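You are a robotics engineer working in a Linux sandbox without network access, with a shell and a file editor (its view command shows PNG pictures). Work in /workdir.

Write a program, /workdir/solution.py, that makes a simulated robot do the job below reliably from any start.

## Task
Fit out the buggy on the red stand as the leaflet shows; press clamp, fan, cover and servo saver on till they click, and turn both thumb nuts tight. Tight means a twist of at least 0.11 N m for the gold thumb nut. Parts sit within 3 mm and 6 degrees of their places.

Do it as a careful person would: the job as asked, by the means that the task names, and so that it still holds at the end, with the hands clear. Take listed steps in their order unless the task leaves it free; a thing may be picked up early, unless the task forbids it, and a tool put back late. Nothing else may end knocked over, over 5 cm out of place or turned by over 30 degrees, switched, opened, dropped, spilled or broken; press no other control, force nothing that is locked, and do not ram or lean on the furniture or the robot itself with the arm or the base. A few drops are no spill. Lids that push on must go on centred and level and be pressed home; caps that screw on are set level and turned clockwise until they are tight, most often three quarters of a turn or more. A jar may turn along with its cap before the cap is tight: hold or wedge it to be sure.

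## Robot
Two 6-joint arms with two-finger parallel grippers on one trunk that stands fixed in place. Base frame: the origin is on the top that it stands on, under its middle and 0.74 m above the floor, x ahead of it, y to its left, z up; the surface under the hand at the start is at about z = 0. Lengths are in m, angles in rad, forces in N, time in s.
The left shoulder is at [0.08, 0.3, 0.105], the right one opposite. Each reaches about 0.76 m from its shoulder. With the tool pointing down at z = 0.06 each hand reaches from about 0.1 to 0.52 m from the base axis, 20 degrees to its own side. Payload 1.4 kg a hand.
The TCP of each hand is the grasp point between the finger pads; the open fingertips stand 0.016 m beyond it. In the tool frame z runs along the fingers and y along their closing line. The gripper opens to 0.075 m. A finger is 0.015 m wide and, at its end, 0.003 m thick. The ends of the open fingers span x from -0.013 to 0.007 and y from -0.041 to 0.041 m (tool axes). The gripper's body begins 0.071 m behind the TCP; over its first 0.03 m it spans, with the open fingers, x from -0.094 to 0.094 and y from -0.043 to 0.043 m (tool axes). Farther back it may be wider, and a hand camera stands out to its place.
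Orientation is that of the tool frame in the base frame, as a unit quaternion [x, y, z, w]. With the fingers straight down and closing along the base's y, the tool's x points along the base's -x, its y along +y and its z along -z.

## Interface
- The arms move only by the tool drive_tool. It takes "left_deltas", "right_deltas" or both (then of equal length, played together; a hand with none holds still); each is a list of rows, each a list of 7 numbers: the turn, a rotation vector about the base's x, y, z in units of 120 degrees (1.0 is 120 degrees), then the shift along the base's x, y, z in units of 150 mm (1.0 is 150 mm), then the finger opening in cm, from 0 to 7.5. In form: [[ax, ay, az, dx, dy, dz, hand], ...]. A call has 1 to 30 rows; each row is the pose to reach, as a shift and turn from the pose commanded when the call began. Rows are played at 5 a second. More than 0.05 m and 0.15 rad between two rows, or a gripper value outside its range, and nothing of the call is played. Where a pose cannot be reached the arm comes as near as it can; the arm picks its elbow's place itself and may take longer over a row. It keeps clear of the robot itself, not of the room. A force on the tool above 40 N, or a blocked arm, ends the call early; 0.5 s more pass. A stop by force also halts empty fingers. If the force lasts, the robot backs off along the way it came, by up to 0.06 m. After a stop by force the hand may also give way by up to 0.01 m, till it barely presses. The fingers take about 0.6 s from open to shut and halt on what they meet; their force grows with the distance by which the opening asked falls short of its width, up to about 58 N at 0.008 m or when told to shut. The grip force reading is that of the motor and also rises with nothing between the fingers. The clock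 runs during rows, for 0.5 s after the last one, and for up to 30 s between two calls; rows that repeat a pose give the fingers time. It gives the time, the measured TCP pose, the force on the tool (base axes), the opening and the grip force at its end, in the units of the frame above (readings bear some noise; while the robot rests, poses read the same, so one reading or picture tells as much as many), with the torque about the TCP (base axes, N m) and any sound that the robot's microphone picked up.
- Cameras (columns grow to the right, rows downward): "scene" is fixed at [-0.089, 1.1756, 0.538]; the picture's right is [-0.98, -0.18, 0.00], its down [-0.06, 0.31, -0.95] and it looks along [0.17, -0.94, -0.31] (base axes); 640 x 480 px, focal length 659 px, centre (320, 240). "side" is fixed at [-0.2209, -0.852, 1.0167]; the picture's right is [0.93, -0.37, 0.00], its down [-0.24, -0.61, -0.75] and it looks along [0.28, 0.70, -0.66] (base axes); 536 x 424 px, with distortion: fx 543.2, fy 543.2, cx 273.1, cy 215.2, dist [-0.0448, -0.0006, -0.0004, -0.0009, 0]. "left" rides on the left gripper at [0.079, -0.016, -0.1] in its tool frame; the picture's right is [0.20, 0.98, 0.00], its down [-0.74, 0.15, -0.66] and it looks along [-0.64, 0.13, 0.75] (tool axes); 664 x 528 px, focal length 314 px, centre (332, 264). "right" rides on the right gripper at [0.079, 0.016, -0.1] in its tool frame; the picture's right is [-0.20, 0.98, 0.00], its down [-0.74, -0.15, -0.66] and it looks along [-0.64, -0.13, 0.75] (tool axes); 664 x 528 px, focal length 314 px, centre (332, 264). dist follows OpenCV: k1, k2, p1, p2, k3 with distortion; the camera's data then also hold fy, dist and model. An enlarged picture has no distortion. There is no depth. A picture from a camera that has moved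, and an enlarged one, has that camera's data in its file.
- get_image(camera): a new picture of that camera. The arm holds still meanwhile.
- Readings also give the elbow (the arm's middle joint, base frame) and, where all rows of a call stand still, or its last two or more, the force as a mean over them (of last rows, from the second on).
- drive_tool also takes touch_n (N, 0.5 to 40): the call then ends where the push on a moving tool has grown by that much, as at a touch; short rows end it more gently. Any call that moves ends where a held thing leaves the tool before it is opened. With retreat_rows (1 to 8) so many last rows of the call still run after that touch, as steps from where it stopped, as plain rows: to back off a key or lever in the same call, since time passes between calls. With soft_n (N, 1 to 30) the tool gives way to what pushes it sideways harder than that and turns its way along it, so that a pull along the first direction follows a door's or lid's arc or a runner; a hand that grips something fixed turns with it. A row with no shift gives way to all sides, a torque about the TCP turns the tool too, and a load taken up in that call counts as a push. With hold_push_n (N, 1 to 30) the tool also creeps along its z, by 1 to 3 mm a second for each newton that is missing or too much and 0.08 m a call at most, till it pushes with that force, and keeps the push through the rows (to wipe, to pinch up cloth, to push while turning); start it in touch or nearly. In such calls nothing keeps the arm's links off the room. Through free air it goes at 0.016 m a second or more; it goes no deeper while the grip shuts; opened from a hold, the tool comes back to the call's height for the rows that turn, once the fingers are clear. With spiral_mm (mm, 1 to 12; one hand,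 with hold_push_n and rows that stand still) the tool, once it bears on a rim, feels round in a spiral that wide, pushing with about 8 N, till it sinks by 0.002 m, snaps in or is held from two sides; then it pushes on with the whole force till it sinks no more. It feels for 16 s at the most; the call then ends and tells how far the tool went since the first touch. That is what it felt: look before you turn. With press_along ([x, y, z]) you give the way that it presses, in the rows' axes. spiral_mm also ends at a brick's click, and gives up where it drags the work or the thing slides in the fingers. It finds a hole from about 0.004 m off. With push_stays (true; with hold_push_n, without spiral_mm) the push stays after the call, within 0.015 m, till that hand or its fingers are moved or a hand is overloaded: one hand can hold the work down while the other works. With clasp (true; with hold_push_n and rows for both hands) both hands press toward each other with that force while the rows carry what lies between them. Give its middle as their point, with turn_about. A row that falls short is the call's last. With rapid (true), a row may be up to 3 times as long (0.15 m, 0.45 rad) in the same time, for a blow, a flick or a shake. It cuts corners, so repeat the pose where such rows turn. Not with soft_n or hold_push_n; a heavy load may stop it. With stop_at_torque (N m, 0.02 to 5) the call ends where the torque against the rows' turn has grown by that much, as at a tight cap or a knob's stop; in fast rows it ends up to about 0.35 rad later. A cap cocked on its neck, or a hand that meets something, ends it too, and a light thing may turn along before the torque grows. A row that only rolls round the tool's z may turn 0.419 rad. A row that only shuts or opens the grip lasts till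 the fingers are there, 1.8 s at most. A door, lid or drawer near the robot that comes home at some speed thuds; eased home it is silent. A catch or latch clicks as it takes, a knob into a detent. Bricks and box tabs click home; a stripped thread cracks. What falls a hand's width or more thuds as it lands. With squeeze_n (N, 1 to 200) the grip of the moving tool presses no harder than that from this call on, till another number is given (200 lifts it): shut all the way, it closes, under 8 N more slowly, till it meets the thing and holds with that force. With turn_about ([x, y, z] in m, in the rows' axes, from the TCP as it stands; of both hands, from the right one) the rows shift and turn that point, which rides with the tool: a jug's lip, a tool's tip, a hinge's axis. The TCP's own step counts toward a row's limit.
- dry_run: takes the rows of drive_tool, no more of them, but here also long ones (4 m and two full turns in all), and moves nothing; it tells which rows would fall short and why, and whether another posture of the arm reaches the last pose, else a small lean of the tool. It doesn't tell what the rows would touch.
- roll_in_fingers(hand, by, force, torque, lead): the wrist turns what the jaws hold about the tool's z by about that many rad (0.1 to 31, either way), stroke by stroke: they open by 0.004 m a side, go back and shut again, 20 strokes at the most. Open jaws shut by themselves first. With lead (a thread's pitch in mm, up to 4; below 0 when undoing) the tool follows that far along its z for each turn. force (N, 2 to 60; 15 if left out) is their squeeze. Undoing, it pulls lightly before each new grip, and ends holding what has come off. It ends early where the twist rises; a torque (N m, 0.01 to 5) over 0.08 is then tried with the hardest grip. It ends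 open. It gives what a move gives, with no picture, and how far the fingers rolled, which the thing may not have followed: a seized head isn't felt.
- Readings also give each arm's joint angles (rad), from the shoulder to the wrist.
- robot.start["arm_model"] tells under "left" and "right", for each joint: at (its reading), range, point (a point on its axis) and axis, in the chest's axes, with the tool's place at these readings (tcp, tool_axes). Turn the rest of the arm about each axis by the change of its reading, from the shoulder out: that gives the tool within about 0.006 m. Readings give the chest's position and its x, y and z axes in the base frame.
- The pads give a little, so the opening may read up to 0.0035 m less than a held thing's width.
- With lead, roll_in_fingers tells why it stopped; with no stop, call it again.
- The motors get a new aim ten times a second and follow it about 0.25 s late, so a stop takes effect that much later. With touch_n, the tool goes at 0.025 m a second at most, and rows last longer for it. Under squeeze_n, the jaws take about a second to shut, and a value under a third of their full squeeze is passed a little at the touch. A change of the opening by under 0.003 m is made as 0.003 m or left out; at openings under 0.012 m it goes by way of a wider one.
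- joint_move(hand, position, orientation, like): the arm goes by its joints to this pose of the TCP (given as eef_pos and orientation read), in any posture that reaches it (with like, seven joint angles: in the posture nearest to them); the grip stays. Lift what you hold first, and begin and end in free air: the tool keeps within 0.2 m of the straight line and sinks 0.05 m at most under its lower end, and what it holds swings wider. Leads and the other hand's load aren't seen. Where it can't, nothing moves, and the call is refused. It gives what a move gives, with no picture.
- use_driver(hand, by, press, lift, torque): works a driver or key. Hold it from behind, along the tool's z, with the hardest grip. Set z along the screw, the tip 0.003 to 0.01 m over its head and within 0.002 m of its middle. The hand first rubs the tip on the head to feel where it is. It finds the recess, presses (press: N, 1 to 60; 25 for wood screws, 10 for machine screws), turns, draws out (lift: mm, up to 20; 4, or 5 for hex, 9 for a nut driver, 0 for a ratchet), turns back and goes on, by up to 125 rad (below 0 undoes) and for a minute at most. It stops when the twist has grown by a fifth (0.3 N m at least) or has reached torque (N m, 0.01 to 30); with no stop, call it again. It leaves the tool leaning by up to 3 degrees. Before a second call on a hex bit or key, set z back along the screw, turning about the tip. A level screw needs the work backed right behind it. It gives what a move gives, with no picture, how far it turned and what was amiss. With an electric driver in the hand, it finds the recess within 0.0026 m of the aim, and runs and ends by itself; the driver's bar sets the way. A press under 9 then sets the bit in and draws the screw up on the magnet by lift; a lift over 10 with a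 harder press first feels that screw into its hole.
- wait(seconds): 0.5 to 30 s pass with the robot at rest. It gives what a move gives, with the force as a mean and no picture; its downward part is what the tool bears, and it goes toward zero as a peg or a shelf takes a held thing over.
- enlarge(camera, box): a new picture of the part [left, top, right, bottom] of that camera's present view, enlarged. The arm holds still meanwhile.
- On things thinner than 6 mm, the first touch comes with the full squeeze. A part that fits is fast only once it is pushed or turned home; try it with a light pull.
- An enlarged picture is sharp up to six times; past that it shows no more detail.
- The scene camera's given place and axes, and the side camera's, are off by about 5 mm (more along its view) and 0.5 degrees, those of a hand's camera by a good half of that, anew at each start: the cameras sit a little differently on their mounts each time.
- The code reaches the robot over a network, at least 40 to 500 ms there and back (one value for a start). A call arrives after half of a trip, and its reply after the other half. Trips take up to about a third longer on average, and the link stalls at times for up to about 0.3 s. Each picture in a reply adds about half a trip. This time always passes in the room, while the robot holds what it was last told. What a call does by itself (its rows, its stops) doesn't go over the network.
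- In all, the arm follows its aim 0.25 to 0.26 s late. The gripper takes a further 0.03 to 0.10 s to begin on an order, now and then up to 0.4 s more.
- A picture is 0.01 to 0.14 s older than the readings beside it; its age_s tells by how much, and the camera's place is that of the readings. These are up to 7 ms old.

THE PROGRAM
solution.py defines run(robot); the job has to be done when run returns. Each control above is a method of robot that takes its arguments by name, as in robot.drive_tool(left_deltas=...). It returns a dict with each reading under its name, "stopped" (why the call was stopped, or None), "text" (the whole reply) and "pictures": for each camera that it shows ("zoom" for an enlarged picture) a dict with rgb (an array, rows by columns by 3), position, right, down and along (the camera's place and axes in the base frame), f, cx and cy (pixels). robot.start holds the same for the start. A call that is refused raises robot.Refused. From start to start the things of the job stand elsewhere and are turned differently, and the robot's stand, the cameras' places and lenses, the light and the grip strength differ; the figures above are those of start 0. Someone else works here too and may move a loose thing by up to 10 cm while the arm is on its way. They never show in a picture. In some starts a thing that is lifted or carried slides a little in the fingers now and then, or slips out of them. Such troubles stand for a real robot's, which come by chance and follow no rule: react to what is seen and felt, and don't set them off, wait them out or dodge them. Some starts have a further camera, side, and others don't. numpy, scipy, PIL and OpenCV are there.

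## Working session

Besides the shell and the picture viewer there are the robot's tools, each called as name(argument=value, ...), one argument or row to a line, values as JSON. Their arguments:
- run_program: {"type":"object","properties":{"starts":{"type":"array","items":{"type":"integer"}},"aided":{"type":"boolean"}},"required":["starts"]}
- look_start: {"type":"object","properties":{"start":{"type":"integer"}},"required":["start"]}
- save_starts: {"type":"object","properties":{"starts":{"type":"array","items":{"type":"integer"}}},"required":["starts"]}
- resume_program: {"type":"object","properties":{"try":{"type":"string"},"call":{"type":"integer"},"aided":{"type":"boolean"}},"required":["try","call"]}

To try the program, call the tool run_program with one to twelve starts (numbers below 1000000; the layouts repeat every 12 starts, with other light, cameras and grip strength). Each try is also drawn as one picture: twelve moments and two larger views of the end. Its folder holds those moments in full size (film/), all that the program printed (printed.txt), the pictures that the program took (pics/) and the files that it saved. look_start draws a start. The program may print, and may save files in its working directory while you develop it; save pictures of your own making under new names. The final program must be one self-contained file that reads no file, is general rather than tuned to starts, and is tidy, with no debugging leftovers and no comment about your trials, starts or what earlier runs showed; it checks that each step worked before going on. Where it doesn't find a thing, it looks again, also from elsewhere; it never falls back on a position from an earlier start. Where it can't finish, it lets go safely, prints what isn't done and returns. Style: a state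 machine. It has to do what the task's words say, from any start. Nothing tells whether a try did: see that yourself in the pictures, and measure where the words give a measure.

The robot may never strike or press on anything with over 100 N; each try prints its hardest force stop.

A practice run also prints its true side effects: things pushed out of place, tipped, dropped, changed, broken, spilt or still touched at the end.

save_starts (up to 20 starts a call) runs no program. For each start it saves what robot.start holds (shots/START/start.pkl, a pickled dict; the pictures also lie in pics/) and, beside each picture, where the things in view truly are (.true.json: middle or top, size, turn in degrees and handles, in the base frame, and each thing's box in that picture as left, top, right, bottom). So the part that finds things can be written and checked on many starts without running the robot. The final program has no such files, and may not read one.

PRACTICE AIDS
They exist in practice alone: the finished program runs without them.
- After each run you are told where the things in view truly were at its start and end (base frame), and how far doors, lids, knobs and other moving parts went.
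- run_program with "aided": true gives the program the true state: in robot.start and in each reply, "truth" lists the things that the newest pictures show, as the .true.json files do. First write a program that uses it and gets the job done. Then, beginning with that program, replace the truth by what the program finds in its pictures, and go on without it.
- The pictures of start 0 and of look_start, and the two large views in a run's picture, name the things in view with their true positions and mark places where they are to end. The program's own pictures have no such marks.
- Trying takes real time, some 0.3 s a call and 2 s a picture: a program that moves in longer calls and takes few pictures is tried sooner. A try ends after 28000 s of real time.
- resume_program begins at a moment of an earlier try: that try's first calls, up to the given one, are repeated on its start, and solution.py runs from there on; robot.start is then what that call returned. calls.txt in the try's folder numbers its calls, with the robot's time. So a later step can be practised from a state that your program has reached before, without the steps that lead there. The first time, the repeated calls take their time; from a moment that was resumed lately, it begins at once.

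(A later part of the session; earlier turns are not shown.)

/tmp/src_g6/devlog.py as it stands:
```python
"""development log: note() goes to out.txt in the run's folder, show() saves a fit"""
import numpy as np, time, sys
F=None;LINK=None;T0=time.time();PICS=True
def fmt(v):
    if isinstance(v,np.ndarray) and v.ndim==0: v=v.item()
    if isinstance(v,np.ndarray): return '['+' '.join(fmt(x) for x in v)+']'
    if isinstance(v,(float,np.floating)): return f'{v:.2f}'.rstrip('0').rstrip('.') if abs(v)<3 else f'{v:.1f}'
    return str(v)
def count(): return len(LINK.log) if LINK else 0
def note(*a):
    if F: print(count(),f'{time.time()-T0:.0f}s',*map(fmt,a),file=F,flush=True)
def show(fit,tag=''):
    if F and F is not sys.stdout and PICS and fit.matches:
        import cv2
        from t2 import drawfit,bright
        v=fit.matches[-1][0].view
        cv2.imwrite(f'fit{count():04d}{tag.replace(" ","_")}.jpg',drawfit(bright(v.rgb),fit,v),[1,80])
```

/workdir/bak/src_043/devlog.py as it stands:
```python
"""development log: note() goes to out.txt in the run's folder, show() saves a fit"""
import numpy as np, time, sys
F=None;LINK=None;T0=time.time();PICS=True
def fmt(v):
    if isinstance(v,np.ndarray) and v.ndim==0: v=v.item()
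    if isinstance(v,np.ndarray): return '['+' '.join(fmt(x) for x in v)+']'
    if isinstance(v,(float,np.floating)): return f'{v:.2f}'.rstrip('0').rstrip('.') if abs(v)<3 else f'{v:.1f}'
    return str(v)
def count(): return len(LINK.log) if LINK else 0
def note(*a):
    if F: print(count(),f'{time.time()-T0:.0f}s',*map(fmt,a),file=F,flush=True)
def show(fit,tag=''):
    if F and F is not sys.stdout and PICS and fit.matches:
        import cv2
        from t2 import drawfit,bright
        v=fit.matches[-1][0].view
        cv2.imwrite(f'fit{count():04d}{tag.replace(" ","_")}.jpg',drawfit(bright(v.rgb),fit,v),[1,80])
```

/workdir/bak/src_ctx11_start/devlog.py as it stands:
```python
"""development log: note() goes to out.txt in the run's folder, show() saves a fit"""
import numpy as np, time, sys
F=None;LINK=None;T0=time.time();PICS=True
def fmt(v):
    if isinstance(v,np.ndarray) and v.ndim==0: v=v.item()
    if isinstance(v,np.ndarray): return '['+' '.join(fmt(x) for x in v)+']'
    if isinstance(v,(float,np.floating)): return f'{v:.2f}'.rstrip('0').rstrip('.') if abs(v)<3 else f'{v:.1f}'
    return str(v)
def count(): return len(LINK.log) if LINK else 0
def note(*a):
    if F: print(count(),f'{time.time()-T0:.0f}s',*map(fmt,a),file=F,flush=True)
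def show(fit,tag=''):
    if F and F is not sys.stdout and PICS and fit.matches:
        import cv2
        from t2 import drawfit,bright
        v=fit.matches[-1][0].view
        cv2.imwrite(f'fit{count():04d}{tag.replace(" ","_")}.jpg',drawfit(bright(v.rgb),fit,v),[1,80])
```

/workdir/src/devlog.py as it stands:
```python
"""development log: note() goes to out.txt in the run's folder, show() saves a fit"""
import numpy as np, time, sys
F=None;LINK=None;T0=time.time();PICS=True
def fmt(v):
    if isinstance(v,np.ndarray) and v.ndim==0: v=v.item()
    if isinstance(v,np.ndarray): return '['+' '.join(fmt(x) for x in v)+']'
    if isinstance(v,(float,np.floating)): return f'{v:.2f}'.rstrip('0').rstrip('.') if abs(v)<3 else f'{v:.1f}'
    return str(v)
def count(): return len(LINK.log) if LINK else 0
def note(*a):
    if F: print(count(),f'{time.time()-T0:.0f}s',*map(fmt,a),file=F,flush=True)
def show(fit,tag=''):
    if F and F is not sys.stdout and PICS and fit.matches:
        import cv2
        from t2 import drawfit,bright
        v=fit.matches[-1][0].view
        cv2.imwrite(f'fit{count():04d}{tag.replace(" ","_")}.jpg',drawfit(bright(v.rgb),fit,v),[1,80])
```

```bash
cd /workdir && cat src/s9_handling.py
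```

```text
from s8_sighting import *  # DEV
from devtruth import versus, nut_truth  # DEV

# ----------------------------------------------------------------------------------------------------------------------
# Handwork
# ----------------------------------------------------------------------------------------------------------------------
NUT_TWIST = 0.13     # N m; the stop goes by what the twist has beyond the joints' friction
NUT_SQUEEZE = 40     # N; with this grip the fingers slip on the knurl before the thread can strip


class Lost(Trouble):
    """A part is not where it was believed to be."""


class Hand:
    """What an arm does with parts."""

    def __init__(self, bench, arm):
        self.bench, self.arm = bench, arm

    @property
    def where(self):
        """The pose of the part in the hand."""
        return self.arm.tool() @ self.arm.held

    def go(self, tool, gap=None):
        self.bench.travel(self.arm, self.arm.solve(tool)[0], gap)

    def carry(self, poses, step=0.012, force=None, point=None):
        """Leads the part through some poses; at the last one it bears with a force on a point given in its own frame."""
        point = apply(poses[-1], np.zeros(3) if point is None else point)
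        self.arm.glide([where @ inv(self.arm.held) for where in poses], step, None, force, point)

    def hover(self, where, tolerance=0.0006):
        self.carry([where])
        self.arm.settle(where @ inv(self.arm.held), tolerance)

    # Taking and leaving

    def look_again(self, part, where):
        """Has a last look at a part, and one more for as long as it is not quite where it was."""
        arm, part.where = self.arm, where
        for _ in range(3):
            sight, before = arm.look([zoom_on(arm, corners_round(part.kind, part.where))]), part.middle
            fit = fit_part(self.bench, sight, part, [0.006, 0.006, 0.001, 0.006, 0.006, 0.1], 0.05)
            if fit.points < 40:
                return
            part.where = sight.camera @ fit.where if fit.score > 0.3 else part.where
            if fit.score <= 0.3 or norm((part.where - where)[:3, 3]) > 0.02:
                break
            if norm(part.middle - before) < 0.006:
                return
        raise Lost(f'the {part.kind.name} is not where it was')

    def grab(self, part, hold):
        """Closes the fingers on a part."""
        arm, kind = self.arm, part.kind
        self.go(shifted(hold.tool, hold.open_way[-1]), hold.gap)
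        self.look_again(part, hold.where)
        versus(part, part.where)  # DEV
        tool = part.where @ hold.grasp
        near = shifted(tool, unit(hold.open_way[0]) * min(0.01, norm(hold.open_way[0])))
        arm.glide([shifted(tool, offset) for offset in hold.open_way[::-1]] + [near])
        arm.settle(near, 0.001, 2)
        arm.glide([tool], 0.003)
        arm.settle(tool, 0.001, 2)
        miss = (inv(tool) @ arm.tool())[:3, 3]
        if norm(miss) > 0.005:
            note('miss', miss * 1000, arm.reading('force'))  # DEV
            raise Trouble(f'the fingers do not get round the {kind.name}')
        arm.set_grip(0)
        note('grip', miss * 1000, arm.gap * 1000, hold.width * 1000, arm.reading('gripper_force'), arm.reading('force'))  # DEV
        if not self.grips(hold):
            self.leave(hold.gap, hold.open_way)
            raise Lost(f'the fingers did not close on the {kind.name} as they should')
        arm.load, arm.held = part, shifted(inv(hold.grasp), -miss * (1, 0, 1))

    def lift(self, hold):
        tool = self.arm.tool()
        self.arm.glide([shifted(tool, offset) for offset in hold.loaded_way], 0.008)
        note('lifted', self.arm.gap * 1000, self.arm.reading('force'), (self.arm.tool() - tool)[:3, 3] * 1000 - hold.loaded_way[-1] * 1000)  # DEV
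        if self.arm.load.kind in (PACK, STRAP):
            self.check_load()

    def grips(self, hold):
        return abs(self.arm.gap + 0.0007 - hold.width) < 0.003

    def check_load(self, sight=None):
        """Finds how the part sits in the fingers; tells whether it could be made out."""
        arm = self.arm
        if arm.gap < 0.003:
            raise Lost(f'the {arm.load.kind.name} has left the fingers')
        fit = fit_load(self.bench, sight or arm.look([zoom_on(arm, corners_round(arm.load.kind, self.where))]))
        if fit.score > 0.4:
            arm.held = arm.mount @ fit.where
        return fit.score > 0.5

    def has_slid(self, hold):
        slip = self.arm.held @ hold.grasp
        return norm(apply(slip, TIP) - TIP) > 0.007 or norm(turn_of(slip[:3, :3])) > 10 * DEG

    def hardships(self, poses, hold):
        """How hard it is to have the part in these poses, as it now sits in the fingers."""
        return hold_costs(self.bench.space(self.arm), poses @ inv(self.arm.held), hold.width)[0]

    def check_hold(self, hold, wary, sight=None):
        """Makes sure that the part sits in the fingers as planned or, if not wary, at least so that the hand has room."""
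        seen, slid = self.check_load(sight), self.has_slid(hold)
        if (slid or not seen) if wary else slid and np.isinf(self.hardships(hold.tool @ inv(hold.grasp), hold)):
            raise Trouble(f'the {self.arm.load.kind.name} does not sit well in the fingers')

    def leave(self, gap, way):
        """Opens the fingers and draws the hand back."""
        arm = self.arm
        arm.load = None
        arm.glide([arm.tool()])
        arm.set_grip(gap)
        tool = arm.tool()
        arm.glide([shifted(tool, offset) for offset in way], 0.008)

    def back_off(self):
        """Draws the hand, and what it holds, into free air."""
        arm, space = self.arm, self.bench.space(self.arm)
        if space.all(arm.q[None])[0] < 0.008:
            tool, load = arm.tool(), apply(arm.held, skin(arm.load.kind)) if arm.load else finger_cloud(arm.gap, FINGER_EDGES)
            way = way_out(space, tool, arm.gap, load)[1] or [unit(Z - tool[:3, 2]) * 0.03]
            arm.glide([shifted(tool, offset) for offset in way], 0.006)

    def let_go(self, gap):
        self.arm.load = None
        self.arm.set_grip(max(self.arm.gap, gap))
        self.back_off()

    def land(self, where, beyond=0.004):
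        """Lowers the part to a pose and some way beyond; tells how far above that pose it comes to rest."""
        self.hover(shifted(where, Z * 0.003))
        self.carry([shifted(where, -Z * beyond)], 0.0015)
        return (self.where - where)[2, 3]

    def put_down(self, hold):
        """Lays the part on the table. One that has slid in the fingers is levelled only as far as the hand has room for that."""
        part, shares = self.arm.load, np.linspace(0, 1, 5)
        self.go(shifted(hold.tool, hold.loaded_way[-1]))
        self.check_load()
        poses = between(hold.where, hold.tool @ self.arm.held, shares)
        poses = shifted(poses, -Z * apply(poses, part.kind.shape.corners)[..., 2].min(-1, keepdims=True))
        costs = np.max([self.hardships(shifted(poses, offset), hold) for offset in [0 * Z, *hold.loaded_way]], 0)
        where = poses[np.argmin(np.minimum(costs, 30 - 10 * shares) + 5 * shares)]
        note('share', np.round(costs, 1))  # DEV
        self.carry([shifted(where, offset) for offset in hold.loaded_way[::-1]])
        self.land(where)
        part.where = resting(part.kind, self.where)
        note('put down', *self.off(where))  # DEV
        self.leave(hold.gap, hold.open_way)

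    # Raking

    def rake(self, sweep):
        """Pushes a part along with the strap, bit by bit for as long as it yields, and comes back the same way."""
        arm, part = self.arm, sweep.pushed
        sight = arm.look([None, zoom_on(arm, corners_round(STRAP, self.where))])
        self.check_load(sight)
        if self.has_slid(sweep):
            raise Trouble('the strap has slid in the fingers')
        world = fit_buggy(self.bench, sight)
        start = sweep.where if world is None else world @ sweep.where
        way = [shifted(start, offset) for offset in sweep.loaded_way]
        self.carry(way[::-1], 0.008)
        self.hover(start, 0.001)
        for offset in along([sweep.shift], 0.025):
            self.carry([shifted(start, offset)], 0.006, unit(offset) * 0.5 * part.kind.weight, apply(inv(start), part.middle))
            note('raked', offset * 1000, *self.off(shifted(start, offset)))  # DEV
            if (shifted(start, offset) - self.where)[:3, 3] @ unit(offset) > 0.012:
                break
        part.where = shifted(part.where, unit(sweep.shift) * max((self.where - start)[:3, 3] @ unit(sweep.shift) - RAKE_GAP, 0))
        self.carry([start, *way], 0.01)

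    # Seating

    def sight_seat(self, hold):
        """Looks at the part in the hand and at its seat; gives the seat as the arm has it."""
        arm, kind, seat = self.arm, self.arm.load.kind, hold.where
        sight = arm.look([None, zoom_on(arm, np.vstack([corners_round(kind, where) for where in (seat, self.where)]))])
        self.check_hold(hold, False, sight)
        world = fit_buggy(self.bench, sight)
        if world is None:
            raise Trouble('the buggy is not where it was')
        arm.load.where = sight.tool @ arm.held
        versus(arm.load, arm.load.where)  # DEV
        for base in self.bench.parts:
            if base.kind.name == kind.base:
                fit = fit_part(self.bench, sight, base, [0.0005, 0.0005, 0.0003, 0.005, 0.005, 0.015])
                base.where = sight.camera @ fit.where if fit.score > 0.5 else base.where
                versus(base, base.where)  # DEV
                seat = base.where @ inv(base.seat) @ seat
        return world @ seat

    def approach(self, hold, wary):
        """Brings the part over its seat; gives the seat as the arm has it."""
        kind = self.arm.load.kind
        self.go(shifted(hold.tool, hold.loaded_way[-1]))
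        self.check_hold(hold, wary)
        self.carry([shifted(hold.where, offset) for offset in hold.loaded_way[:0:-1] + [Z * (kind.entry + 0.007)]])
        seat = self.sight_seat(hold)
        self.hover(shifted(seat, Z * (kind.entry + 0.004)), 0.001)
        return seat

    def seat(self, hold, wary):
        """Puts the part in its place and presses it on if it has to click; the fingers stay on it."""
        kind = self.arm.load.kind
        way_in = {MOTOR: self.lay_in, CLAMP: self.clip_on, SAVER: self.slip_on, STRAP: self.slip_on, NUT: self.slip_on}
        seat = self.approach(hold, wary)
        for _ in range(3):
            clicks = self.arm.link.clicks
            with contextlib.suppress(Stopped):
                if way_in.get(kind, self.slide_in)(seat) and (kind.button is None or self.press(clicks)):
                    return
            if self.arm.link.clicks > clicks and kind.button is not None or not self.comes_off():
                return
            self.carry([shifted(self.where, Z * 0.003), shifted(seat, Z * (kind.entry + 0.007))], 0.004)
            seat = self.sight_seat(hold)
        raise Trouble(f'the {kind.name} does not go into its place')

    def lay_in(self, seat):
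        """Lowers the motor behind its front plate, and then along that plate past the stop at its rear."""
        ahead = seat[:3, 0]
        self.hover(shifted(seat, Z * (MOTOR.entry + 0.003) - ahead * 0.0025), 0.001)
        self.carry([shifted(seat, Z * 0.014 - ahead * 0.0025)], 0.002)
        note('behind', *self.off(seat))  # DEV
        for height, down in ((0.014, 0), (MOTOR.drop, 1)):
            self.carry([shifted(seat, Z * height + ahead * 0.0015)], 0.0012, ahead * 1.4 - Z * down)
            note('along', *self.off(seat))  # DEV
        self.carry([shifted(seat, Z * MOTOR.drop + ahead * 0.0007)], 0.0012)
        note('laid', *self.off(seat))  # DEV
        return (self.where - seat)[2, 3] < MOTOR.drop + 0.0028

    def clip_on(self, seat):
        height = self.land(shifted(seat, Z * CLAMP.rim), 0.006)
        note('laid', *self.off(seat))  # DEV
        return height < 0.006

    def slip_on(self, seat):
        """Taps the part on its studs, each time where its holes are the most likely to meet them, till it sinks.

        The first tap is meant to miss. It tells how high the studs are, and so how far the camera was out along its view.
        Where the part sinks only a little, it is on the edge of a hole, and the next taps stay close by.
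        """
        kind, tool = self.arm.load.kind, self.arm.tool()
        guesses = self.bench.random.standard_t(5, (700, 3)) * (0.0013, 0.0013, 0.004 * (kind is STRAP))
        chances, bias = np.ones(len(guesses)), np.zeros(3)

        def nearness(aim):
            return np.exp(-(norm((guesses - aim) * (1, 1, 0.08 * (kind is STRAP))) / 0.0011) ** 2)

        view, neighbours = (tool @ self.arm.mount - seat)[:3, 3], nearness(guesses[:, None])
        rise = self.tap(seat, np.r_[unit(inv(seat)[:2, :3] @ tool[:3, 1]) * 0.0038, 0])[1]
        seat = shifted(seat, np.clip(rise, -0.0035, 0.0035) * np.r_[0.6 * view[:2] / view[2], 1])
        for _ in range(18):
            aim = guesses[(neighbours @ chances).argmax()] - bias
            tried, rise = self.tap(seat, aim)
            if rise > -0.0009:
                seat = shifted(seat, Z * 0.5 * rise)
                chances *= 1 - 0.75 * nearness(tried)
            elif self.sink(seat, max(kind.rim - 0.005, 0)) < 0.7 * kind.rim:
                return kind is not STRAP or self.sink(seat, 0) < 0.003
            else:
                chances *= 0.2 + nearness(tried) ** 0.4 * (1 - 0.7 * nearness(tried) ** 3)
            bias += 0.35 * (tried - aim - bias)
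        return False

    def tap(self, seat, aim):
        """Sets the part on its studs at an (x, y, yaw); gives the one at which it rests, and how far above their tops."""
        rim = self.arm.load.kind.rim
        top = seat @ flat(*aim[:2], rim, aim[2])
        above = shifted(top, Z * 0.003)
        self.carry([shifted(self.where, Z * max(0, (above - self.where)[2, 3])), above, top], 0.0015)
        note('tap', aim * 1000)  # DEV
        height = self.sink(seat, rim - 0.001)
        here = inv(seat) @ self.where
        return np.r_[here[:2, 3], yaw_of(here)], height - rim

    def sink(self, seat, height):
        """Pushes the part straight down toward a height over its seat; gives the height that it gets to."""
        here = inv(seat) @ self.where
        self.carry([seat @ flat(*here[:2, 3], height, yaw_of(here))] * 2, 0.002, -Z * 3.5)
        note('   sink', height * 1000, *self.off(seat))  # DEV
        return (self.where - seat)[2, 3]

    def off(self, seat):  # DEV
        return np.r_[(self.where - seat)[:3, 3] * 1000, turn_of((self.where @ inv(seat))[:3, :3]) / DEG], self.arm.reading('force')  # DEV

    def slide_in(self, seat):
        """Sets the part on the rim of its tray, dips one corner into it, slides that home and brings the rest down."""
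        kind = self.arm.load.kind
        way = np.r_[np.sign(inv(seat)[:2, :3] @ self.arm.tool()[:3, 0] + 0.01 * np.array([1, -1])) * (kind.corner != 0), 0]
        low = np.r_[kind.corner, 0] * way
        onward, push = seat[:3, :3] @ way, 1.8 + 0.4 * kind.weight
        start = shifted(seat, Z * kind.rim - onward * (0.0024 + 0.0002 * kind.weight))
        rim = self.land(start)
        note('rim', *self.off(seat))  # DEV
        angles = 0.0015 / np.clip(np.abs(kind.corner), 0.0143, 0.0344) * np.sign(low[:2])
        dip = pose(turn([-angles[1], angles[0], 0]))
        self.carry([shifted(start, Z * rim) @ dip], 0.003, -Z * 3, low)
        note('dip', *self.off(seat))  # DEV
        home = shifted(seat, onward * 0.0007 + Z * rim)
        self.carry([shifted(home, Z * kind.rim) @ dip], 0.001, onward * push - Z * 2, low)
        note('slid', *self.off(seat))  # DEV
        self.carry([shifted(home, Z * (kind.rim - 0.002)), home], 0.002, onward * push - Z * 4)
        note('level', *self.off(seat))  # DEV
        self.carry([shifted(seat, Z * rim)], 0.001, -Z * 4)
        note('down', *self.off(seat))  # DEV
        return kind.button is not None or (self.where - seat)[2, 3] - rim < 0.4 * kind.rim

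    def press(self, clicks):
        """Pushes the part straight down, harder and harder; tells whether it has clicked."""
        where, button, link = self.where, self.arm.load.kind.button, self.arm.link
        for force in range(9, 50, 6):
            if link.clicks > clicks or self.arm.reading('force')[2] > 28:
                break
            self.carry([where] * 2, 0.001, -Z * force, button * (1, 1, 0))
            note('press', force, *self.off(where))  # DEV
        self.carry([where] * 2, 0.001)
        return link.clicks > clicks

    def comes_off(self):
        """Tries the part with a pull that is too light to lift the buggy."""
        where = self.where
        self.carry([shifted(where, Z * 0.007)], 0.002)
        note('pull', *self.off(where))  # DEV
        if (self.where - where)[2, 3] > 0.0025:
            return True
        self.carry([where], 0.002)
        return False

    # Tightening

    def tighten(self, arc):
        """Turns a nut stroke by stroke, till the twist has ended two strokes on end."""
        arm, stops = self.arm, 0
        self.go(shifted(arc[0], Z * 0.035), NUT_GAP)
        world = fit_buggy(self.bench, arm.look([None, FAR_HALF]))
        arc = arc if world is None else world @ arc
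        arm.glide([arc[0]], 0.008)
        for stroke in range(450 // len(arc)):
            arm.settle(arc[0], 0.001, 2)
            starting = stroke * len(arc) < 50
            arm.set_grip(0, 12 if starting else NUT_SQUEEZE)
            if abs(arm.gap - 0.019) > 0.003:
                raise Lost('the thumb nut is not on its stud')
            stops = stops + 1 if self.meets_twist(arc, 2 * starting) else 0
            reached = apart(arc, arm.tool())[1].argmin()
            note('stroke', stroke, stops, reached, arm.reading('wrist_torque'), nut_truth(arc))  # DEV
            arm.set_grip(NUT_GAP)
            if stops == 2:
                break
            arm.follow(arm.solve(arc[reached::-1])[0])
        arm.glide([shifted(arm.tool(), Z * 0.04)], 0.008)
        return stops == 2

    def meets_twist(self, arc, push):
        way = self.arm.solve(arc[1:])[0]
        try:
            self.arm.follow(way, push=self.arm.bearing(way[len(way) // 2], -Z * push), stop_at_torque=NUT_TWIST)
        except Stopped as stop:
            if 'torque' not in str(stop):
                raise
            return True
        return False
```

```bash
cd /workdir && cat src/s11_job.py && sed -n 1,86p src/s3_models.py
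```

```text
from s10_finder import *  # DEV
import devlog  # DEV

# ----------------------------------------------------------------------------------------------------------------------
# The job, as a state machine: each state is a method that returns the next one
# ----------------------------------------------------------------------------------------------------------------------
STEPS = [(kind, seat) for kind in KIT for seat in kind.seats]
MOST_SETBACKS, MOST_CALLS, MOST_RAKINGS, HARD_RAKING = 10, 2600, 8, 15
MISHAPS = (Trouble, ArithmeticError, LookupError, ValueError)


class Job:
    def __init__(self, link):
        self.link, self.bench = link, Bench({hand: Arm(link, hand) for hand in HANDS})
        self.step, self.setbacks, self.rakings, self.clicks = 0, 0, 0, 0
        self.finder, self.rounds, self.wanted, self.raked_from, self.placed = None, 0, [MOTOR], [], False
        self.part, self.hand, self.holds, self.stuck, self.pushed, self.trouble, self.unsurveyed = [None] * 7

    def run(self, state):
        while state:
            state = self.attempt(state)

    def attempt(self, state):
        try:
            return state()
        except MISHAPS as trouble:
            note('TROUBLE', trouble if isinstance(trouble, Trouble) else __import__('traceback').format_exc())  # DEV
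            self.link.tell(f'setback, as {trouble}')
            self.trouble, self.setbacks = trouble, self.setbacks + 1
            self.unsurveyed = state if state in (self.locate, self.survey) else None
            return self.recover if self.setbacks <= MOST_SETBACKS and self.link.calls < MOST_CALLS else self.give_up

    def loose(self, kind):
        return [part for part in self.bench.parts if part.kind is kind and part.seat is None]

    def fitted(self, kind):
        return sum(part.kind is kind and part.seat is not None for part in self.bench.parts)

    def options(self, part, seat=None):
        """Each arm's grasps of a part where it lies, or on a seat."""
        return [Options(self.bench.planned_space(arm, part), part.kind, part.where if seat is None else seat, seat is not None)
                for arm in self.bench.arms.values()]

    def seat_options(self, part):
        return self.options(part, part.kind.seats[self.fitted(part.kind)])

    # Getting to know the bench

    def locate(self):
        """Finds the buggy, and by it where each hand truly is."""
        bench = self.bench
        bench.table, bench.buggy = Table(np.eye(4)), []
        for arm in bench.arms.values():
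            arm.unlearn()
        first, buggy = find_buggy(bench)
        for arm in bench.arms.values():
            arm.origin = inv(buggy)
        bench.table, bench.buggy = Table(inv(buggy)), [(BUGGY, np.eye(4))]
        sights = list(calibrate(bench, first, 5))
        bench.other(first).origin, bench.table = first.base, Table(first.base)
        note('base off', step_of(devlog.LINK.chassis @ first.base) * 1000)  # DEV
        self.finder = Finder(bench)
        for sight in itertools.chain(sights, calibrate(bench, bench.other(first), 5)):
            self.finder.keep(sight)
        bench.table.account_for(BUGGY, np.eye(4), 0.02)
        return self.survey

    def survey(self):
        """Looks all over the table."""
        for _ in range(16):
            if not self.finder.explore(60):
                break
        self.finder.trim()
        return self.search

    def search(self):
        """Follows up what the pictures suggest, and takes more of them while parts are missing."""
        self.finder.follow_up(max(0.35 - 0.04 * self.rounds, 0.15), 1 + self.rounds // 2, max(PROOF - 0.04 * self.rounds, 0.18))
        note('missing', [kind.name for kind in self.finder.missing()])  # DEV
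        if not set(self.finder.missing()) & set(KIT if self.rounds < 4 and self.step == 0 else self.wanted):
            self.rounds = 0
            if not self.finder.missing():
                self.finder.forget()
            return self.choose
        self.rounds += 1
        if self.rounds > 10:
            self.trouble = Trouble('not all parts can be found')
            return self.give_up
        for _ in range(3):
            self.finder.explore(0, 1 + 0.8 * self.rounds)
        return self.search

    # Choosing what to do next

    def choose(self):
        """Goes for the next part of the leaflet. The nuts have to be within the fingers' reach while the strap is still loose."""
        if self.step == len(STEPS):
            return self.finish
        kind = STEPS[self.step][0]
        self.wanted = [NUT, STRAP] if kind is STRAP else [kind]
        if set(self.wanted) & set(self.finder.missing()):
            return self.search
        for part in sum(map(self.loose, self.wanted), [])[:None if kind is STRAP else 1]:
            self.part, self.hand, picks = part, None, self.options(part)
            bearable = WORST_HOLD + 4 * (len(part.rests) > 1) + 0.5 * len(self.raked_from)
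            hard = min(cheapest(pick.costs, pick.hold)[0] for pick in picks) > bearable
            if hard and part.kind is not STRAP and not self.fitted(STRAP) and self.rakings < MOST_RAKINGS:
                self.stuck, self.wanted = part, self.wanted + [STRAP]
                return self.free if self.loose(STRAP) else self.search
        move = next_move(self.bench, part, picks, self.seat_options(part))[1]
        if move is None:
            raise Trouble(f'there is no way to take the {kind.name}')
        return self.begin(part, move)

    def free(self):
        """Goes for the strap to rake a part into the open, or first for a neighbour that is in the way of that."""
        stuck, strap = self.stuck, self.loose(STRAP)[0]
        self.rakings += 1
        cost, move = rake_move(self.bench, stuck, self.raked_from, strap, self.options(strap))
        note('rake', stuck.kind.name, stuck.middle * 1000, cost)  # DEV
        if cost > HARD_RAKING:
            gaps = {part: distance_to([part.thing], apply(stuck.where, skin(stuck.kind)), 0.1).min()
                    for part in self.bench.parts if part.seat is None and part not in (stuck, strap)}
            for part in sorted((part for part in gaps if gaps[part] < 0.09), key=gaps.get):
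                clearing_cost, clearing = staged_move(self.bench, part, first_holds(part, self.options(part)),
                                                      self.seat_options(part), [stuck.middle])
                if clearing_cost < cost:
                    return self.begin(part, clearing)
        if move is None:
            self.rakings = MOST_RAKINGS
            return self.choose
        return self.begin(strap, move)

    def begin(self, part, move):
        self.part, self.holds, self.hand = part, move, Hand(self.bench, move[0].arm)
        part.detours = 0 if isinstance(move[1], Sweep) or move[1].seated else part.detours + 1
        first, last = self.holds  # DEV
        note('MOVE', part.kind.name, first.arm.hand, first.cost, np.arccos(min(1, -first.tool[2, 2])) / DEG, '>', last.cost, np.arccos(min(1, -last.tool[2, 2])) / DEG, 'seat' if getattr(last, 'seated', 0) else last.where[:3, 3] * 1000, getattr(last, 'shift', 0) * 1000, 'tip', apply(first.grasp, TIP) * 1000, 'w', first.width * 1000)  # DEV
        return self.take

    # Moving and fitting parts

    def take(self):
        self.hand.grab(self.part, self.holds[0])
        self.hand.lift(self.holds[0])
        goal = self.holds[1]
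        return self.rake if isinstance(goal, Sweep) else self.seat if goal.seated else self.put_down

    def put_down(self):
        self.hand.put_down(self.holds[1])
        return self.follow if self.pushed else self.choose

    def rake(self):
        sweep = self.holds[1]
        self.hand.go(shifted(sweep.tool, sweep.loaded_way[-1]))
        self.pushed, start = sweep.pushed, sweep.pushed.middle
        self.hand.rake(sweep)
        self.raked_from.append(start)
        return self.set_aside

    def set_aside(self):
        """Finds a free place for what the hand holds."""
        space, away = self.bench.planned_space(self.hand.arm, self.part), [self.pushed.middle] if self.pushed else []
        move = staged_move(self.bench, self.part, [(space, self.holds[0])], self.seat_options(self.part), away)[1]
        if move is None:
            raise Trouble(f'there is no free place for the {self.part.kind.name}')
        self.holds = move
        note('aside', move[1].cost, move[1].where[:3, 3] * 1000)  # DEV
        return self.put_down

    def follow(self):
        """Looks where a part has been pushed to."""
        part, self.pushed = self.pushed, None
        self.look_for(part)
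        return self.choose

    def look_for(self, part):
        self.bench.parts.remove(part)
        self.finder.fallen.add(part.kind)
        self.finder.forget(part.middle)
        self.finder.inspect(part.kind, part.where)

    def seat(self):
        self.clicks = self.link.clicks
        self.hand.seat(self.holds[1], self.setbacks < 3)
        return self.release

    def release(self):
        hold = self.holds[1]
        self.part.where, self.placed = hold.where, True
        self.hand.leave(hold.gap, hold.open_way)
        return self.tighten if self.part.kind is NUT else self.check

    def retake(self):
        """Takes hold again of a part that has not gone home."""
        hold = copy.copy(self.holds[1])
        hold.where, hold.grasp = self.part.where, shifted(hold.grasp, Z * self.part.kind.drop)
        hold.tool = hold.where @ hold.grasp
        self.holds = hold, self.holds[1]
        self.hand.grab(self.part, hold)
        if self.hand.comes_off():
            self.placed = False
            self.hand.lift(hold)
            return self.seat
        if self.part.kind.button is not None:
            self.hand.press(self.clicks)
        return self.release

    def tighten(self):
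        arcs = {arm: turning_arc(self.bench.planned_space(arm, self.part), self.part.where) for arm in self.bench.arms.values()}
        arm = max(arcs, key=lambda arm: len(arcs[arm]) + 8 * (arm is self.hand.arm))
        self.hand = Hand(self.bench, arm)
        if len(arcs[arm]) < 5 or not self.hand.tighten(arcs[arm]):
            raise Trouble('the thumb nut does not get tight')
        return self.check

    def check(self):
        """Looks whether the part lies on its seat; where it does not seem to, looks once more from elsewhere."""
        bench, arm, part, seat = self.bench, self.hand.arm, self.part, self.holds[1].where
        clicked = part.kind.button is not None and self.link.clicks > self.clicks
        for again in (False, True):
            for q in free_views(bench, arm, [part.middle], [0.16, 0.2], [50, 65], 0.03, 1) if again else ():
                bench.travel(arm, q, OPEN)
            sight = arm.look([None, zoom_on(arm, corners_round(part.kind, seat, 0.02))])
            fit_buggy(bench, sight)
            fit = fit_placed(bench, sight, part, seat)
            versus(part, part.where)  # DEV
            home = is_home(part.kind, part.where, seat)
            if clicked or home and fit.score > (0.5 if again else 0.7):
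                part.where = part.where if home else seat
                return self.advance
        if fit.score < 0.4:
            raise Lost(f'the {part.kind.name} is not on its seat')
        raise Trouble(f'the {part.kind.name} has not gone home')

    def advance(self):
        self.link.tell(f'the {self.part.kind.name} is fitted')
        self.part.seat, self.hand, self.part, self.placed = self.holds[1].where, None, None, False
        self.step, self.setbacks, self.rakings, self.raked_from = self.step + 1, 0, 0, []
        for arm in self.bench.arms.values():
            arm.take_heart()
        return self.choose

    # Setbacks and the end

    def recover(self):
        """Gets the hand clear, lays aside what it still holds, and looks anew for a part that is lost."""
        if self.unsurveyed:
            return self.unsurveyed
        hand, part = self.hand, self.part
        if hand:
            hand.arm.failures.append(hand.arm.tool())
            if hand.arm.load and hand.grips(self.holds[0]) and not self.placed:
                hand.back_off()
                return self.set_aside
            if hand.arm.load and not self.placed:
                part.where = resting(part.kind, hand.where)
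            hand.let_go(self.holds[0].gap)
        if self.placed and not isinstance(self.trouble, Lost):
            return self.tighten if part.kind is NUT else self.retake
        self.hand, self.part, self.placed = None, None, False
        if part:
            self.look_for(part)
        return self.follow if self.pushed else self.choose

    def give_up(self):
        """Tells what is not done, and lays down what is still in the hand."""
        self.link.tell(f'giving up, as {self.trouble}; not fitted: ' + ', '.join(kind.name for kind, _ in STEPS[self.step:]))
        if self.hand:
            with contextlib.suppress(*MISHAPS):
                if self.hand.arm.load and not self.placed:
                    self.hand.back_off()
                    self.set_aside()
                    self.hand.put_down(self.holds[1])
            with contextlib.suppress(*MISHAPS):
                self.hand.let_go(self.holds[0].gap)
        return self.finish

    def finish(self):
        for arm in self.bench.arms.values():
            with contextlib.suppress(*MISHAPS):
                self.bench.park(arm)
        self.link.tell(f'{self.step} of {len(STEPS)} parts are fitted')
        note('FINISHED')  # DEV
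        return None


def run(robot):
    job = Job(Link(robot))
    job.run(job.locate)
from s2_shapes import *  # DEV

# ----------------------------------------------------------------------------------------------------------------------
# The buggy on its stand, in the buggy's frame: the origin lies on the table midway between the axles, y points to the
# nose and z up
# ----------------------------------------------------------------------------------------------------------------------
DECK = 43.0


def buggy_shape():
    deck = [
        *tray('black', -36, 0, 48.2, 136.2, (DECK, 50), 2), *tray('black', 32, -17, 35.2, 35.2, (DECK, 47.5), 2),
        *tray('black', 32, 31, 37.2, 25.2, (DECK, 47.5), 2), *tray('black', 32, 76, 41.2, 21.2, (DECK, 51.6), 2),
        block('blue', (6.2, 53.6), (-85.8, -50.2), (DECK, 44.5)), block('blue', (-0.9, 0.7), (-79.7, -56.3), (DECK, 53.5)),
        block('black', (63.5, 65.8), (-43.5, 87.6), (DECK, 48)), block('black', (-65.9, -63.5), 175.2, (DECK, 48)),
    ]
    for s in (-1, 1):
        deck += [
            disc('blue', 2, 8.2, DECK, 66.5, (-36, 80 * s), 16), disc('white', 2, 5, 66.5, 78, (-36, 80 * s), 16),
            block('blue', (16.3, 43.8), (-68 + 18.6 * s, -68 + 21.8 * s), (DECK, 59.4)),
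            block('blue', (55.6, 58.2), (-68 + 8.4 * s, -68 + 20.6 * s), (DECK, 69.4)),
            block('blue', (32 + 22.8 * s, 32 + 27.7 * s), (70.3, 81.7), (DECK, 67.6)),
        ]
    nose = [(a * x, y) for x, y in ((40, 98), (32.2, 118), (20, 149.6)) for a in (-1, 1)]
    body = [
        prism('plate', [(a * x, b * y) for x, y in ((65.8, 89.7), (40, 98)) for a in (-1, 1) for b in (-1, 1)], 2, 40, DECK),
        *mirrored([prism('plate', nose, 2, 40, DECK)], 1),
        block('stand', 139.6, 175, (32, 40)), *mirrored([block('stand', (66, 71), 90, (40, 48.1))]),
        block('black', 41, (113.8, 149), (DECK, 70.2)), block('black', 43.4, (-113.4, -147), (DECK, 76)),
        block('black', 24.8, (-113.4, -95), (DECK, 78.7)), block('black', 71, (147, 167.4), (40.5, 50.5)),
        disc('white', 0, 55.3, 66, 70.3, (-101, 62.5)),
    ]
    side = [disc('black', 0, 70.4, 74.4, 99, (y, 62)) for y in (-130, 130)] + [disc('black', 2, 6, DECK, 61.6, (22, 104), 12)]
    side += [prism('blue', [(0, z), (16.7, z), (37.9, 106.2), (35.3, 111.6), (0, 101.1)], 1, y, y + 3)
             for y, z in ((131.7, 70.2), (-125.4, 76))]
    side += mirrored([prism('black', [(20, 113.2), (20, 146.8), (64.5, 140), (64.5, 120)], 2, DECK, 47.5),
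                      block('black', (64.5, 74), (123.8, 136.2), (DECK, 72.5))], 1)
    rods = [rod('any', (36, y, 106), (55, y, 50), 17) for y in (141, -134)] + [rod('any', (22, 104, 55), (72, 118, 55), 3)]
    rods += [rod('any', (20, y, z), (72, y, z), 4) for y in (130, -130) for z in (58, 70)]
    rods = mirrored(rods) + [rod('any', (13, -101, 63), (66, -101, 63), 4), rod('any', (-22, 104, 55), (22, 104, 55), 4)]
    foot = [block('any', 112, 140, (0, 6)), disc('any', 2, 54, 6, 32, sides=16)]
    return Shape(deck + body + mirrored(side), rods + foot)


BUGGY = buggy_shape()


# ----------------------------------------------------------------------------------------------------------------------
# The kit. A part's frame has the buggy's axes once the part is seated, and its origin in the underside.
# ----------------------------------------------------------------------------------------------------------------------
class Kind:
    """A sort of part.

    seats: where its origin belongs. base: the kind that it sits on. turns: how often it looks the same in a full turn.
    grips: for each way to pinch it, the heading of the closing line, the width and the spots where the fingertips may end.
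    pinches: more such ways, which serve only to move it about on the table. With no heading, the line runs along its z.
    entry: how far above its seat it comes level with anything that may stop it.
    rim: how far above its seat it rests where it has missed its tray, stud or cradle.
    corner: the corner of its underside, where it goes into a tray; negative where it goes over one, 0 where it is round.
    button: where it is pressed till it clicks. weight: in N.
    sides: which of its directions may point down when it has fallen over.
    drop: how far above its seat it is let go, where the fingers have no room further down.
    """

    def __init__(self, name, shape, seats, grips, rim, entry=None, turns=1, corner=None, button=None, base=None,
                 sides=(), weight=0.2, drop=0, pinches=()):
        self.name, self.shape, self.turns, self.base, self.weight = name, shape, turns, base, weight
        self.seats = [pose(p=np.array(seat) * MM) for seat in seats]
        self.rests = np.array([np.eye(4)] + [lying_on(shape, unit(np.array(side))) for side in sides])
        self.grips, self.pinches = [[(heading, width * MM, np.array(places) * MM) for heading, width, places in ways]
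                                    for ways in (grips, pinches)]
        self.rim, self.entry, self.drop = rim * MM, (entry or rim) * MM, drop * MM
        self.button, self.corner = [None if v is None else np.array(v) * MM for v in (button, corner)]
        self.alike = flat(0, 0, 0, np.arange(turns) * 2 * np.pi / turns)


def lying_on(shape, side):
    r = turn(unit(np.cross(Z, side) + 1e-9 * X) * np.arccos(-side[2]))
    return pose(r, np.r_[-r[:2] @ shape.middle, -(np.vstack(shape.solids[:shape.exact]) @ r[2]).min()])


def spots(xs, ys, zs):
    return list(itertools.product(xs, ys, zs))


def motor_kind():
```

```bash
cd /workdir && for f in runs/03[78]*/out.txt runs/04[012]*/out.txt; do grep -H -m3 -A0 "along" $f | tail -1 | cut -c1-150;  grep -H -m1 "laid" $f | cut -c1-150; done 2>/dev/null | head -60; cat dev/r.py | head -80; cat dev/both.sh
```

```text
runs/037_start46/out.txt:234 716s laid [-1.33 0.2 4.7 -0.02 0.03 0.15] [1.8 2.1 0.4]
runs/037_start47/out.txt:157 353s laid [-0.09 0.08 2.75 0.12 -0.2 -0.05] [0.5 -1.1 -0.6]
runs/038_start48/out.txt:208 583s along [3.9 -1.75 7.1 -0.02 -0.71 -0.04] [0.2 -1 -1.4]
runs/038_start48/out.txt:209 584s laid [1.43 -1.36 4.3 -0.3 -0.4 -0.08] [1.3 -1.8 0.2]
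runs/038_start49/out.txt:166 526s along [1.82 -0.37 6.1 0.1 0.15 -0.19] [-0.8 0.2 0.2]
runs/038_start49/out.txt:167 527s laid [-0.09 -0.17 3.7 -0.05 -0.1 -0.04] [3.5 0.5 -0.8]
runs/038_start50/out.txt:186 516s along [1.62 -0.54 6.3 0.22 -0.22 -0.03] [-1.7 1 1.7]
runs/038_start50/out.txt:187 517s laid [-2 0.79 5.1 0.34 0.23 -0.03] [0.8 0.5 5.1]
runs/038_start51/out.txt:175 505s along [2.78 0.18 5.2 -0.07 -0.27 0.18] [1.2 1 -1.5]
runs/038_start51/out.txt:176 506s laid [0.34 1.74 3.1 0.36 -0.41 0.17] [3.4 2.3 0.3]
runs/038_start52/out.txt:212 540s along [3.6 0.17 15.3 0.23 -0.5 -0.02] [-3.2 -1.6 -2]
runs/038_start52/out.txt:159 491s laid [-1.3 1.69 4.7 0.23 0.1 0.16] [1.2 2.1 3.9]
runs/038_start53/out.txt:163 505s along [2.14 0.05 8.4 -0.09 -0.25 0.01] [-1.1 -0.9 -0.5]
runs/038_start53/out.txt:164 506s laid [-0.32 -0.84 3.3 -0.12 -0 -0.11] [1.1 0.3 1.2]
runs/038_start54/out.txt:184 539s along [4.1 -1.62 6.6 -0.46 -0.58 -0.01] [-1.3 0.7 -1.9]
runs/038_start54/out.txt:185 540s laid [1.02 -1.63 1.4 -0.18 -0.26 -0.16] [1 -0.8 -0.8]
runs/038_start55/out.txt:196 482s along [2.37 0.64 13.1 0.01 -0.07 0.22] [-4.7 -0.6 -2.8]
runs/038_start55/out.txt:152 433s laid [0.21 -0.52 4.1 -0.11 0.1 -0.09] [-0.3 0 0.9]
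runs/040_start56/out.txt:209 1237s along [2.79 0.39 2.73 0.06 -0.12 0.17] [0 1.5 -0.9]
runs/040_start56/out.txt:210 1238s laid [0.1 1.23 2.21 0.31 0.03 0.1] [0.1 0.6 -1.4]
runs/040_start57/out.txt:148 977s along [1.78 0.77 3.6 0.04 -0 0.04] [-0.6 0.5 -1.5]
runs/040_start57/out.txt:149 977s laid [0.17 0.53 2.59 -0.03 0.21 0.07] [1.2 -0.1 -0.2]
runs/040_start58/out.txt:130 931s along [2.87 -0.6 0.87 -0.02 -0.12 -0.13] [0.5 2.1 -0.9]
runs/040_start58/out.txt:131 931s laid [0.35 0.66 0.29 -0.04 0.06 0.17] [0.8 -0.1 -2.4]
runs/040_start59/out.txt:132 914s along [1.77 -0.67 1.91 -0.27 0.08 -0.04] [-0.6 0.5 -0.4]
runs/040_start59/out.txt:133 915s laid [-0.93 0.28 1.95 -0.18 0.3 0.36] [2.1 1.5 -1]
runs/040_start60/out.txt:173 992s along [1.8 1.29 4.1 0.06 -0.15 0.11] [-0.9 0.7 -0.7]
runs/040_start60/out.txt:174 992s laid [0.9 1.21 4.1 0.17 -0.01 0.12] [1.3 0.2 -0.4]
runs/040_start62/out.txt:184 1184s along [3.6 1.29 3.3 0.32 -0.37 -0.05] [-1.3 -0.5 2.8]
runs/040_start62/out.txt:185 1185s laid [1.34 2.71 3.6 0.41 -0.21 0.27] [1.4 0.9 1.3]
runs/040_start63/out.txt:152 998s along [1.69 -1.12 1.63 -0.16 -0.1 -0.12] [0.6 0.6 2.7]
runs/040_start63/out.txt:153 998s laid [-1.35 0.63 2.2 -0 0.32 0.19] [-0.6 -1.3 -2.5]
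runs/040_start64/out.txt:166 1068s along [1.31 -1.38 4.2 0.01 -0.06 -0.03] [-0.2 0 2.3]
runs/040_start64/out.txt:167 1068s laid [-0.51 -0.56 4.3 0.13 0.21 -0] [1.3 1.5 0.7]
runs/040_start65/out.txt:154 1039s along [1.53 -0.06 2.48 0.05 -0.08 -0.07] [-1.7 0.6 0]
runs/040_start65/out.txt:155 1040s laid [-1.02 -0.78 1.97 0.08 0.26 -0.22] [-0.4 0.2 -1.3]
runs/040_start67/out.txt:190 964s along [1.74 0.49 12.8 0.04 -0.19 0.12] [-4.4 -0.4 -3.9]
runs/040_start67/out.txt:158 917s laid [-1.34 0.24 5.1 0.02 0.51 0] [1.4 0.9 1.3]
"""experiment runner: logging link, checkpoints, aided survey"""
import zlib,sys,os,pickle,time,copyreg,glob,traceback
sys.path[:0]=['/workdir/src','/workdir/dev']
import devlog
from s10_finder import *
from devtruth import *
from f1 import BB
from x import true_parts
np.set_printoptions(precision=4,suppress=True,linewidth=170)
def kind_named(n): return next(k for k in KIT if k.name==n)
copyreg.pickle(Kind,lambda k:(kind_named,(k.name,)))
def rebuild(c,d):
    o=c.__new__(c);o.__dict__.update(d);return o
copyreg.pickle(Table,lambda t:(rebuild,(Table,{k:v for k,v in vars(t).items() if k!='clutter'})))
def unzipped(d):
    d=dict(d);d['colours']=np.frombuffer(zlib.decompress(d['colours']),np.int32).reshape(d['size'][::-1]);return rebuild(Record,d)
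copyreg.pickle(Record,lambda r:(unzipped,({**vars(r),'colours':zlib.compress(r.colours.tobytes(),1)},)))
copyreg.pickle(type(BUGGY),lambda x:(the_buggy,()))
def the_buggy(): return BUGGY
def start_no(): return int(os.getcwd().split('start')[-1])
def nolink(): return None
class LogLink(Link):
    limit=1500
    def __init__(s,robot,n=0):
        super().__init__(robot);s.start=start_no();s.log=[None]*n;s.seen={};s.truth=None;s.chassis=BB(start_no());s.take(robot.start)
        devlog.LINK=s;devlog.F=open('out.txt','w');devlog.T0=time.time()
    def __reduce__(s): return nolink,()
    def take(s,r):
        if r.get('truth'):
            s.truth=r['truth']
            for t in s.truth:
                if kind_of(t): s.seen[t['name'],tuple(t['centre']) if 'gold' in t['name'] else 0]=t
                if t['name']=='buggy chassis': s.chassis=flat(*t['centre'][:2],0,(t['yaw']+90)*DEG)@flat(0,-.009)
    def call(s,name,**k):
        if time.time()-devlog.T0>s.limit: raise TimeoutError('dev limit')
        t=time.time();r=super().call(name,**k);s.take(r)
        s.log.append(dict(n=len(s.log)+1,name=name,args=k,r={a:b for a,b in r.items() if a!='pictures'},dt=time.time()-t))
        if r.get('heard') or r.get('stopped'): note('   HEARD',r.get('heard'),r.get('stopped'))
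        if 'out of reach' in r['text']: note('   REACH',r['text'].split('as far as the arm can')[1].split('\n')[0])
        return r
    def save(s): pickle.dump(s.log,open('log.pkl','wb'))
def checkpoint(L,state,tag=''):
    L.call('wait',seconds=.5);pickle.dump(state,open(f'ck{len(L.log)}.pkl','wb'));note('CHECKPOINT',tag)
def restore(robot,path):
    n=int(path.split('ck')[-1]);L=LogLink(robot,n);b=pickle.load(open(glob.glob('/workdir/runs/'+path.replace('/','*/')+'.pkl')[0],'rb'))
    for a in getattr(b,'bench',b).arms.values(): a.link=L
    return L,b
def opts(b,p,where,seated=False): return [Options(b.planned_space(a,p),p.kind,where,seated) for a in b.arms.values()]
def lean(h): return round(np.degrees(np.arccos(min(1,-h.tool[2,2]))))
from s11_job import *
class Aided(Job):
    stop=None;marks=('choose','seat')
    def attempt(s,state):
        n=state.__name__
        s.troubles-=n=='recover'
        if n=='give_up' or s.troubles<0 or n=='search' and s.rounds>6 or s.stop and s.stop(s,n): checkpoint(devlog.LINK,(s.__dict__,n),f'{n} {s.step}');return None
        if n in s.marks and not getattr(s,'resumed',0): checkpoint(devlog.LINK,(s.__dict__,n),f'{n} {s.step}')
        s.resumed=0;return super().attempt(state)
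def mend(job):
    """attributes that older checkpoints lack"""
    for k,v in dict(link=devlog.LINK,placed=False,clicks=0,rakings=0,wanted=[MOTOR],stuck=None,pushed=None,trouble=None,unsurveyed=None,raked_from=[]).items(): job.__dict__.setdefault(k,v)
    for a in job.bench.arms.values(): a.__dict__.setdefault('failures',[]);a.__dict__.setdefault('shyness',.005)
    if getattr(job,'finder',None): job.finder.__dict__.setdefault('fallen',set())
    for p in job.bench.parts: p.__dict__.setdefault('detours',0)
    t=job.bench.table
    if not hasattr(t,'beyond'): t.beyond=np.zeros_like(t.bare);t.trim();t.lean_back()
def go_on(robot,path=None,stop=None,cls=Aided,step=None,limit=1500,troubles=6,profile=False):
    """runs the job from a checkpoint ('013/ck45') or from the start"""
    if path:
        n=int(path.split('ck')[-1]);L=LogLink(robot,n);D=pickle.load(open(glob.glob('/workdir/runs/'+path.replace('/','*/')+'.pkl')[0],'rb'))
        if isinstance(D,Bench): job=cls.__new__(cls);job.bench=D;job.step=job.setbacks=0;name='choose'
        else: job=cls.__new__(cls);job.__dict__.update(D[0] if isinstance(D[0],dict) else D[0].__dict__);name=D[1]
        for a in job.bench.arms.values(): a.link=L
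        job.resumed=1;mend(job);job.link=L
        if step is not None: job.step=step
    else: L=LogLink(robot);job=cls(L);name='locate'
    cls.stop=staticmethod(stop) if stop else None;L.limit=limit;job.troubles=troubles;cv2.setNumThreads(1)
    if profile:
        import cProfile;pr=cProfile.Profile();pr.enable()
    try: job.run(getattr(job,name))
#!/bin/bash
# both.sh script evenlist oddlist [args]
cd /workdir; s=$1; a=$2; b=$3; shift 3
python dev/$s "$a" "$@" > /tmp/a.txt 2>&1 & python dev/$s "$b" "$@" > /tmp/b.txt 2>&1; wait; cat /tmp/a.txt /tmp/b.txt | sed -E 's/\[ +/[/g; s/\. +/ /g; s/\.\]/]/g' | cut -c1-170
```

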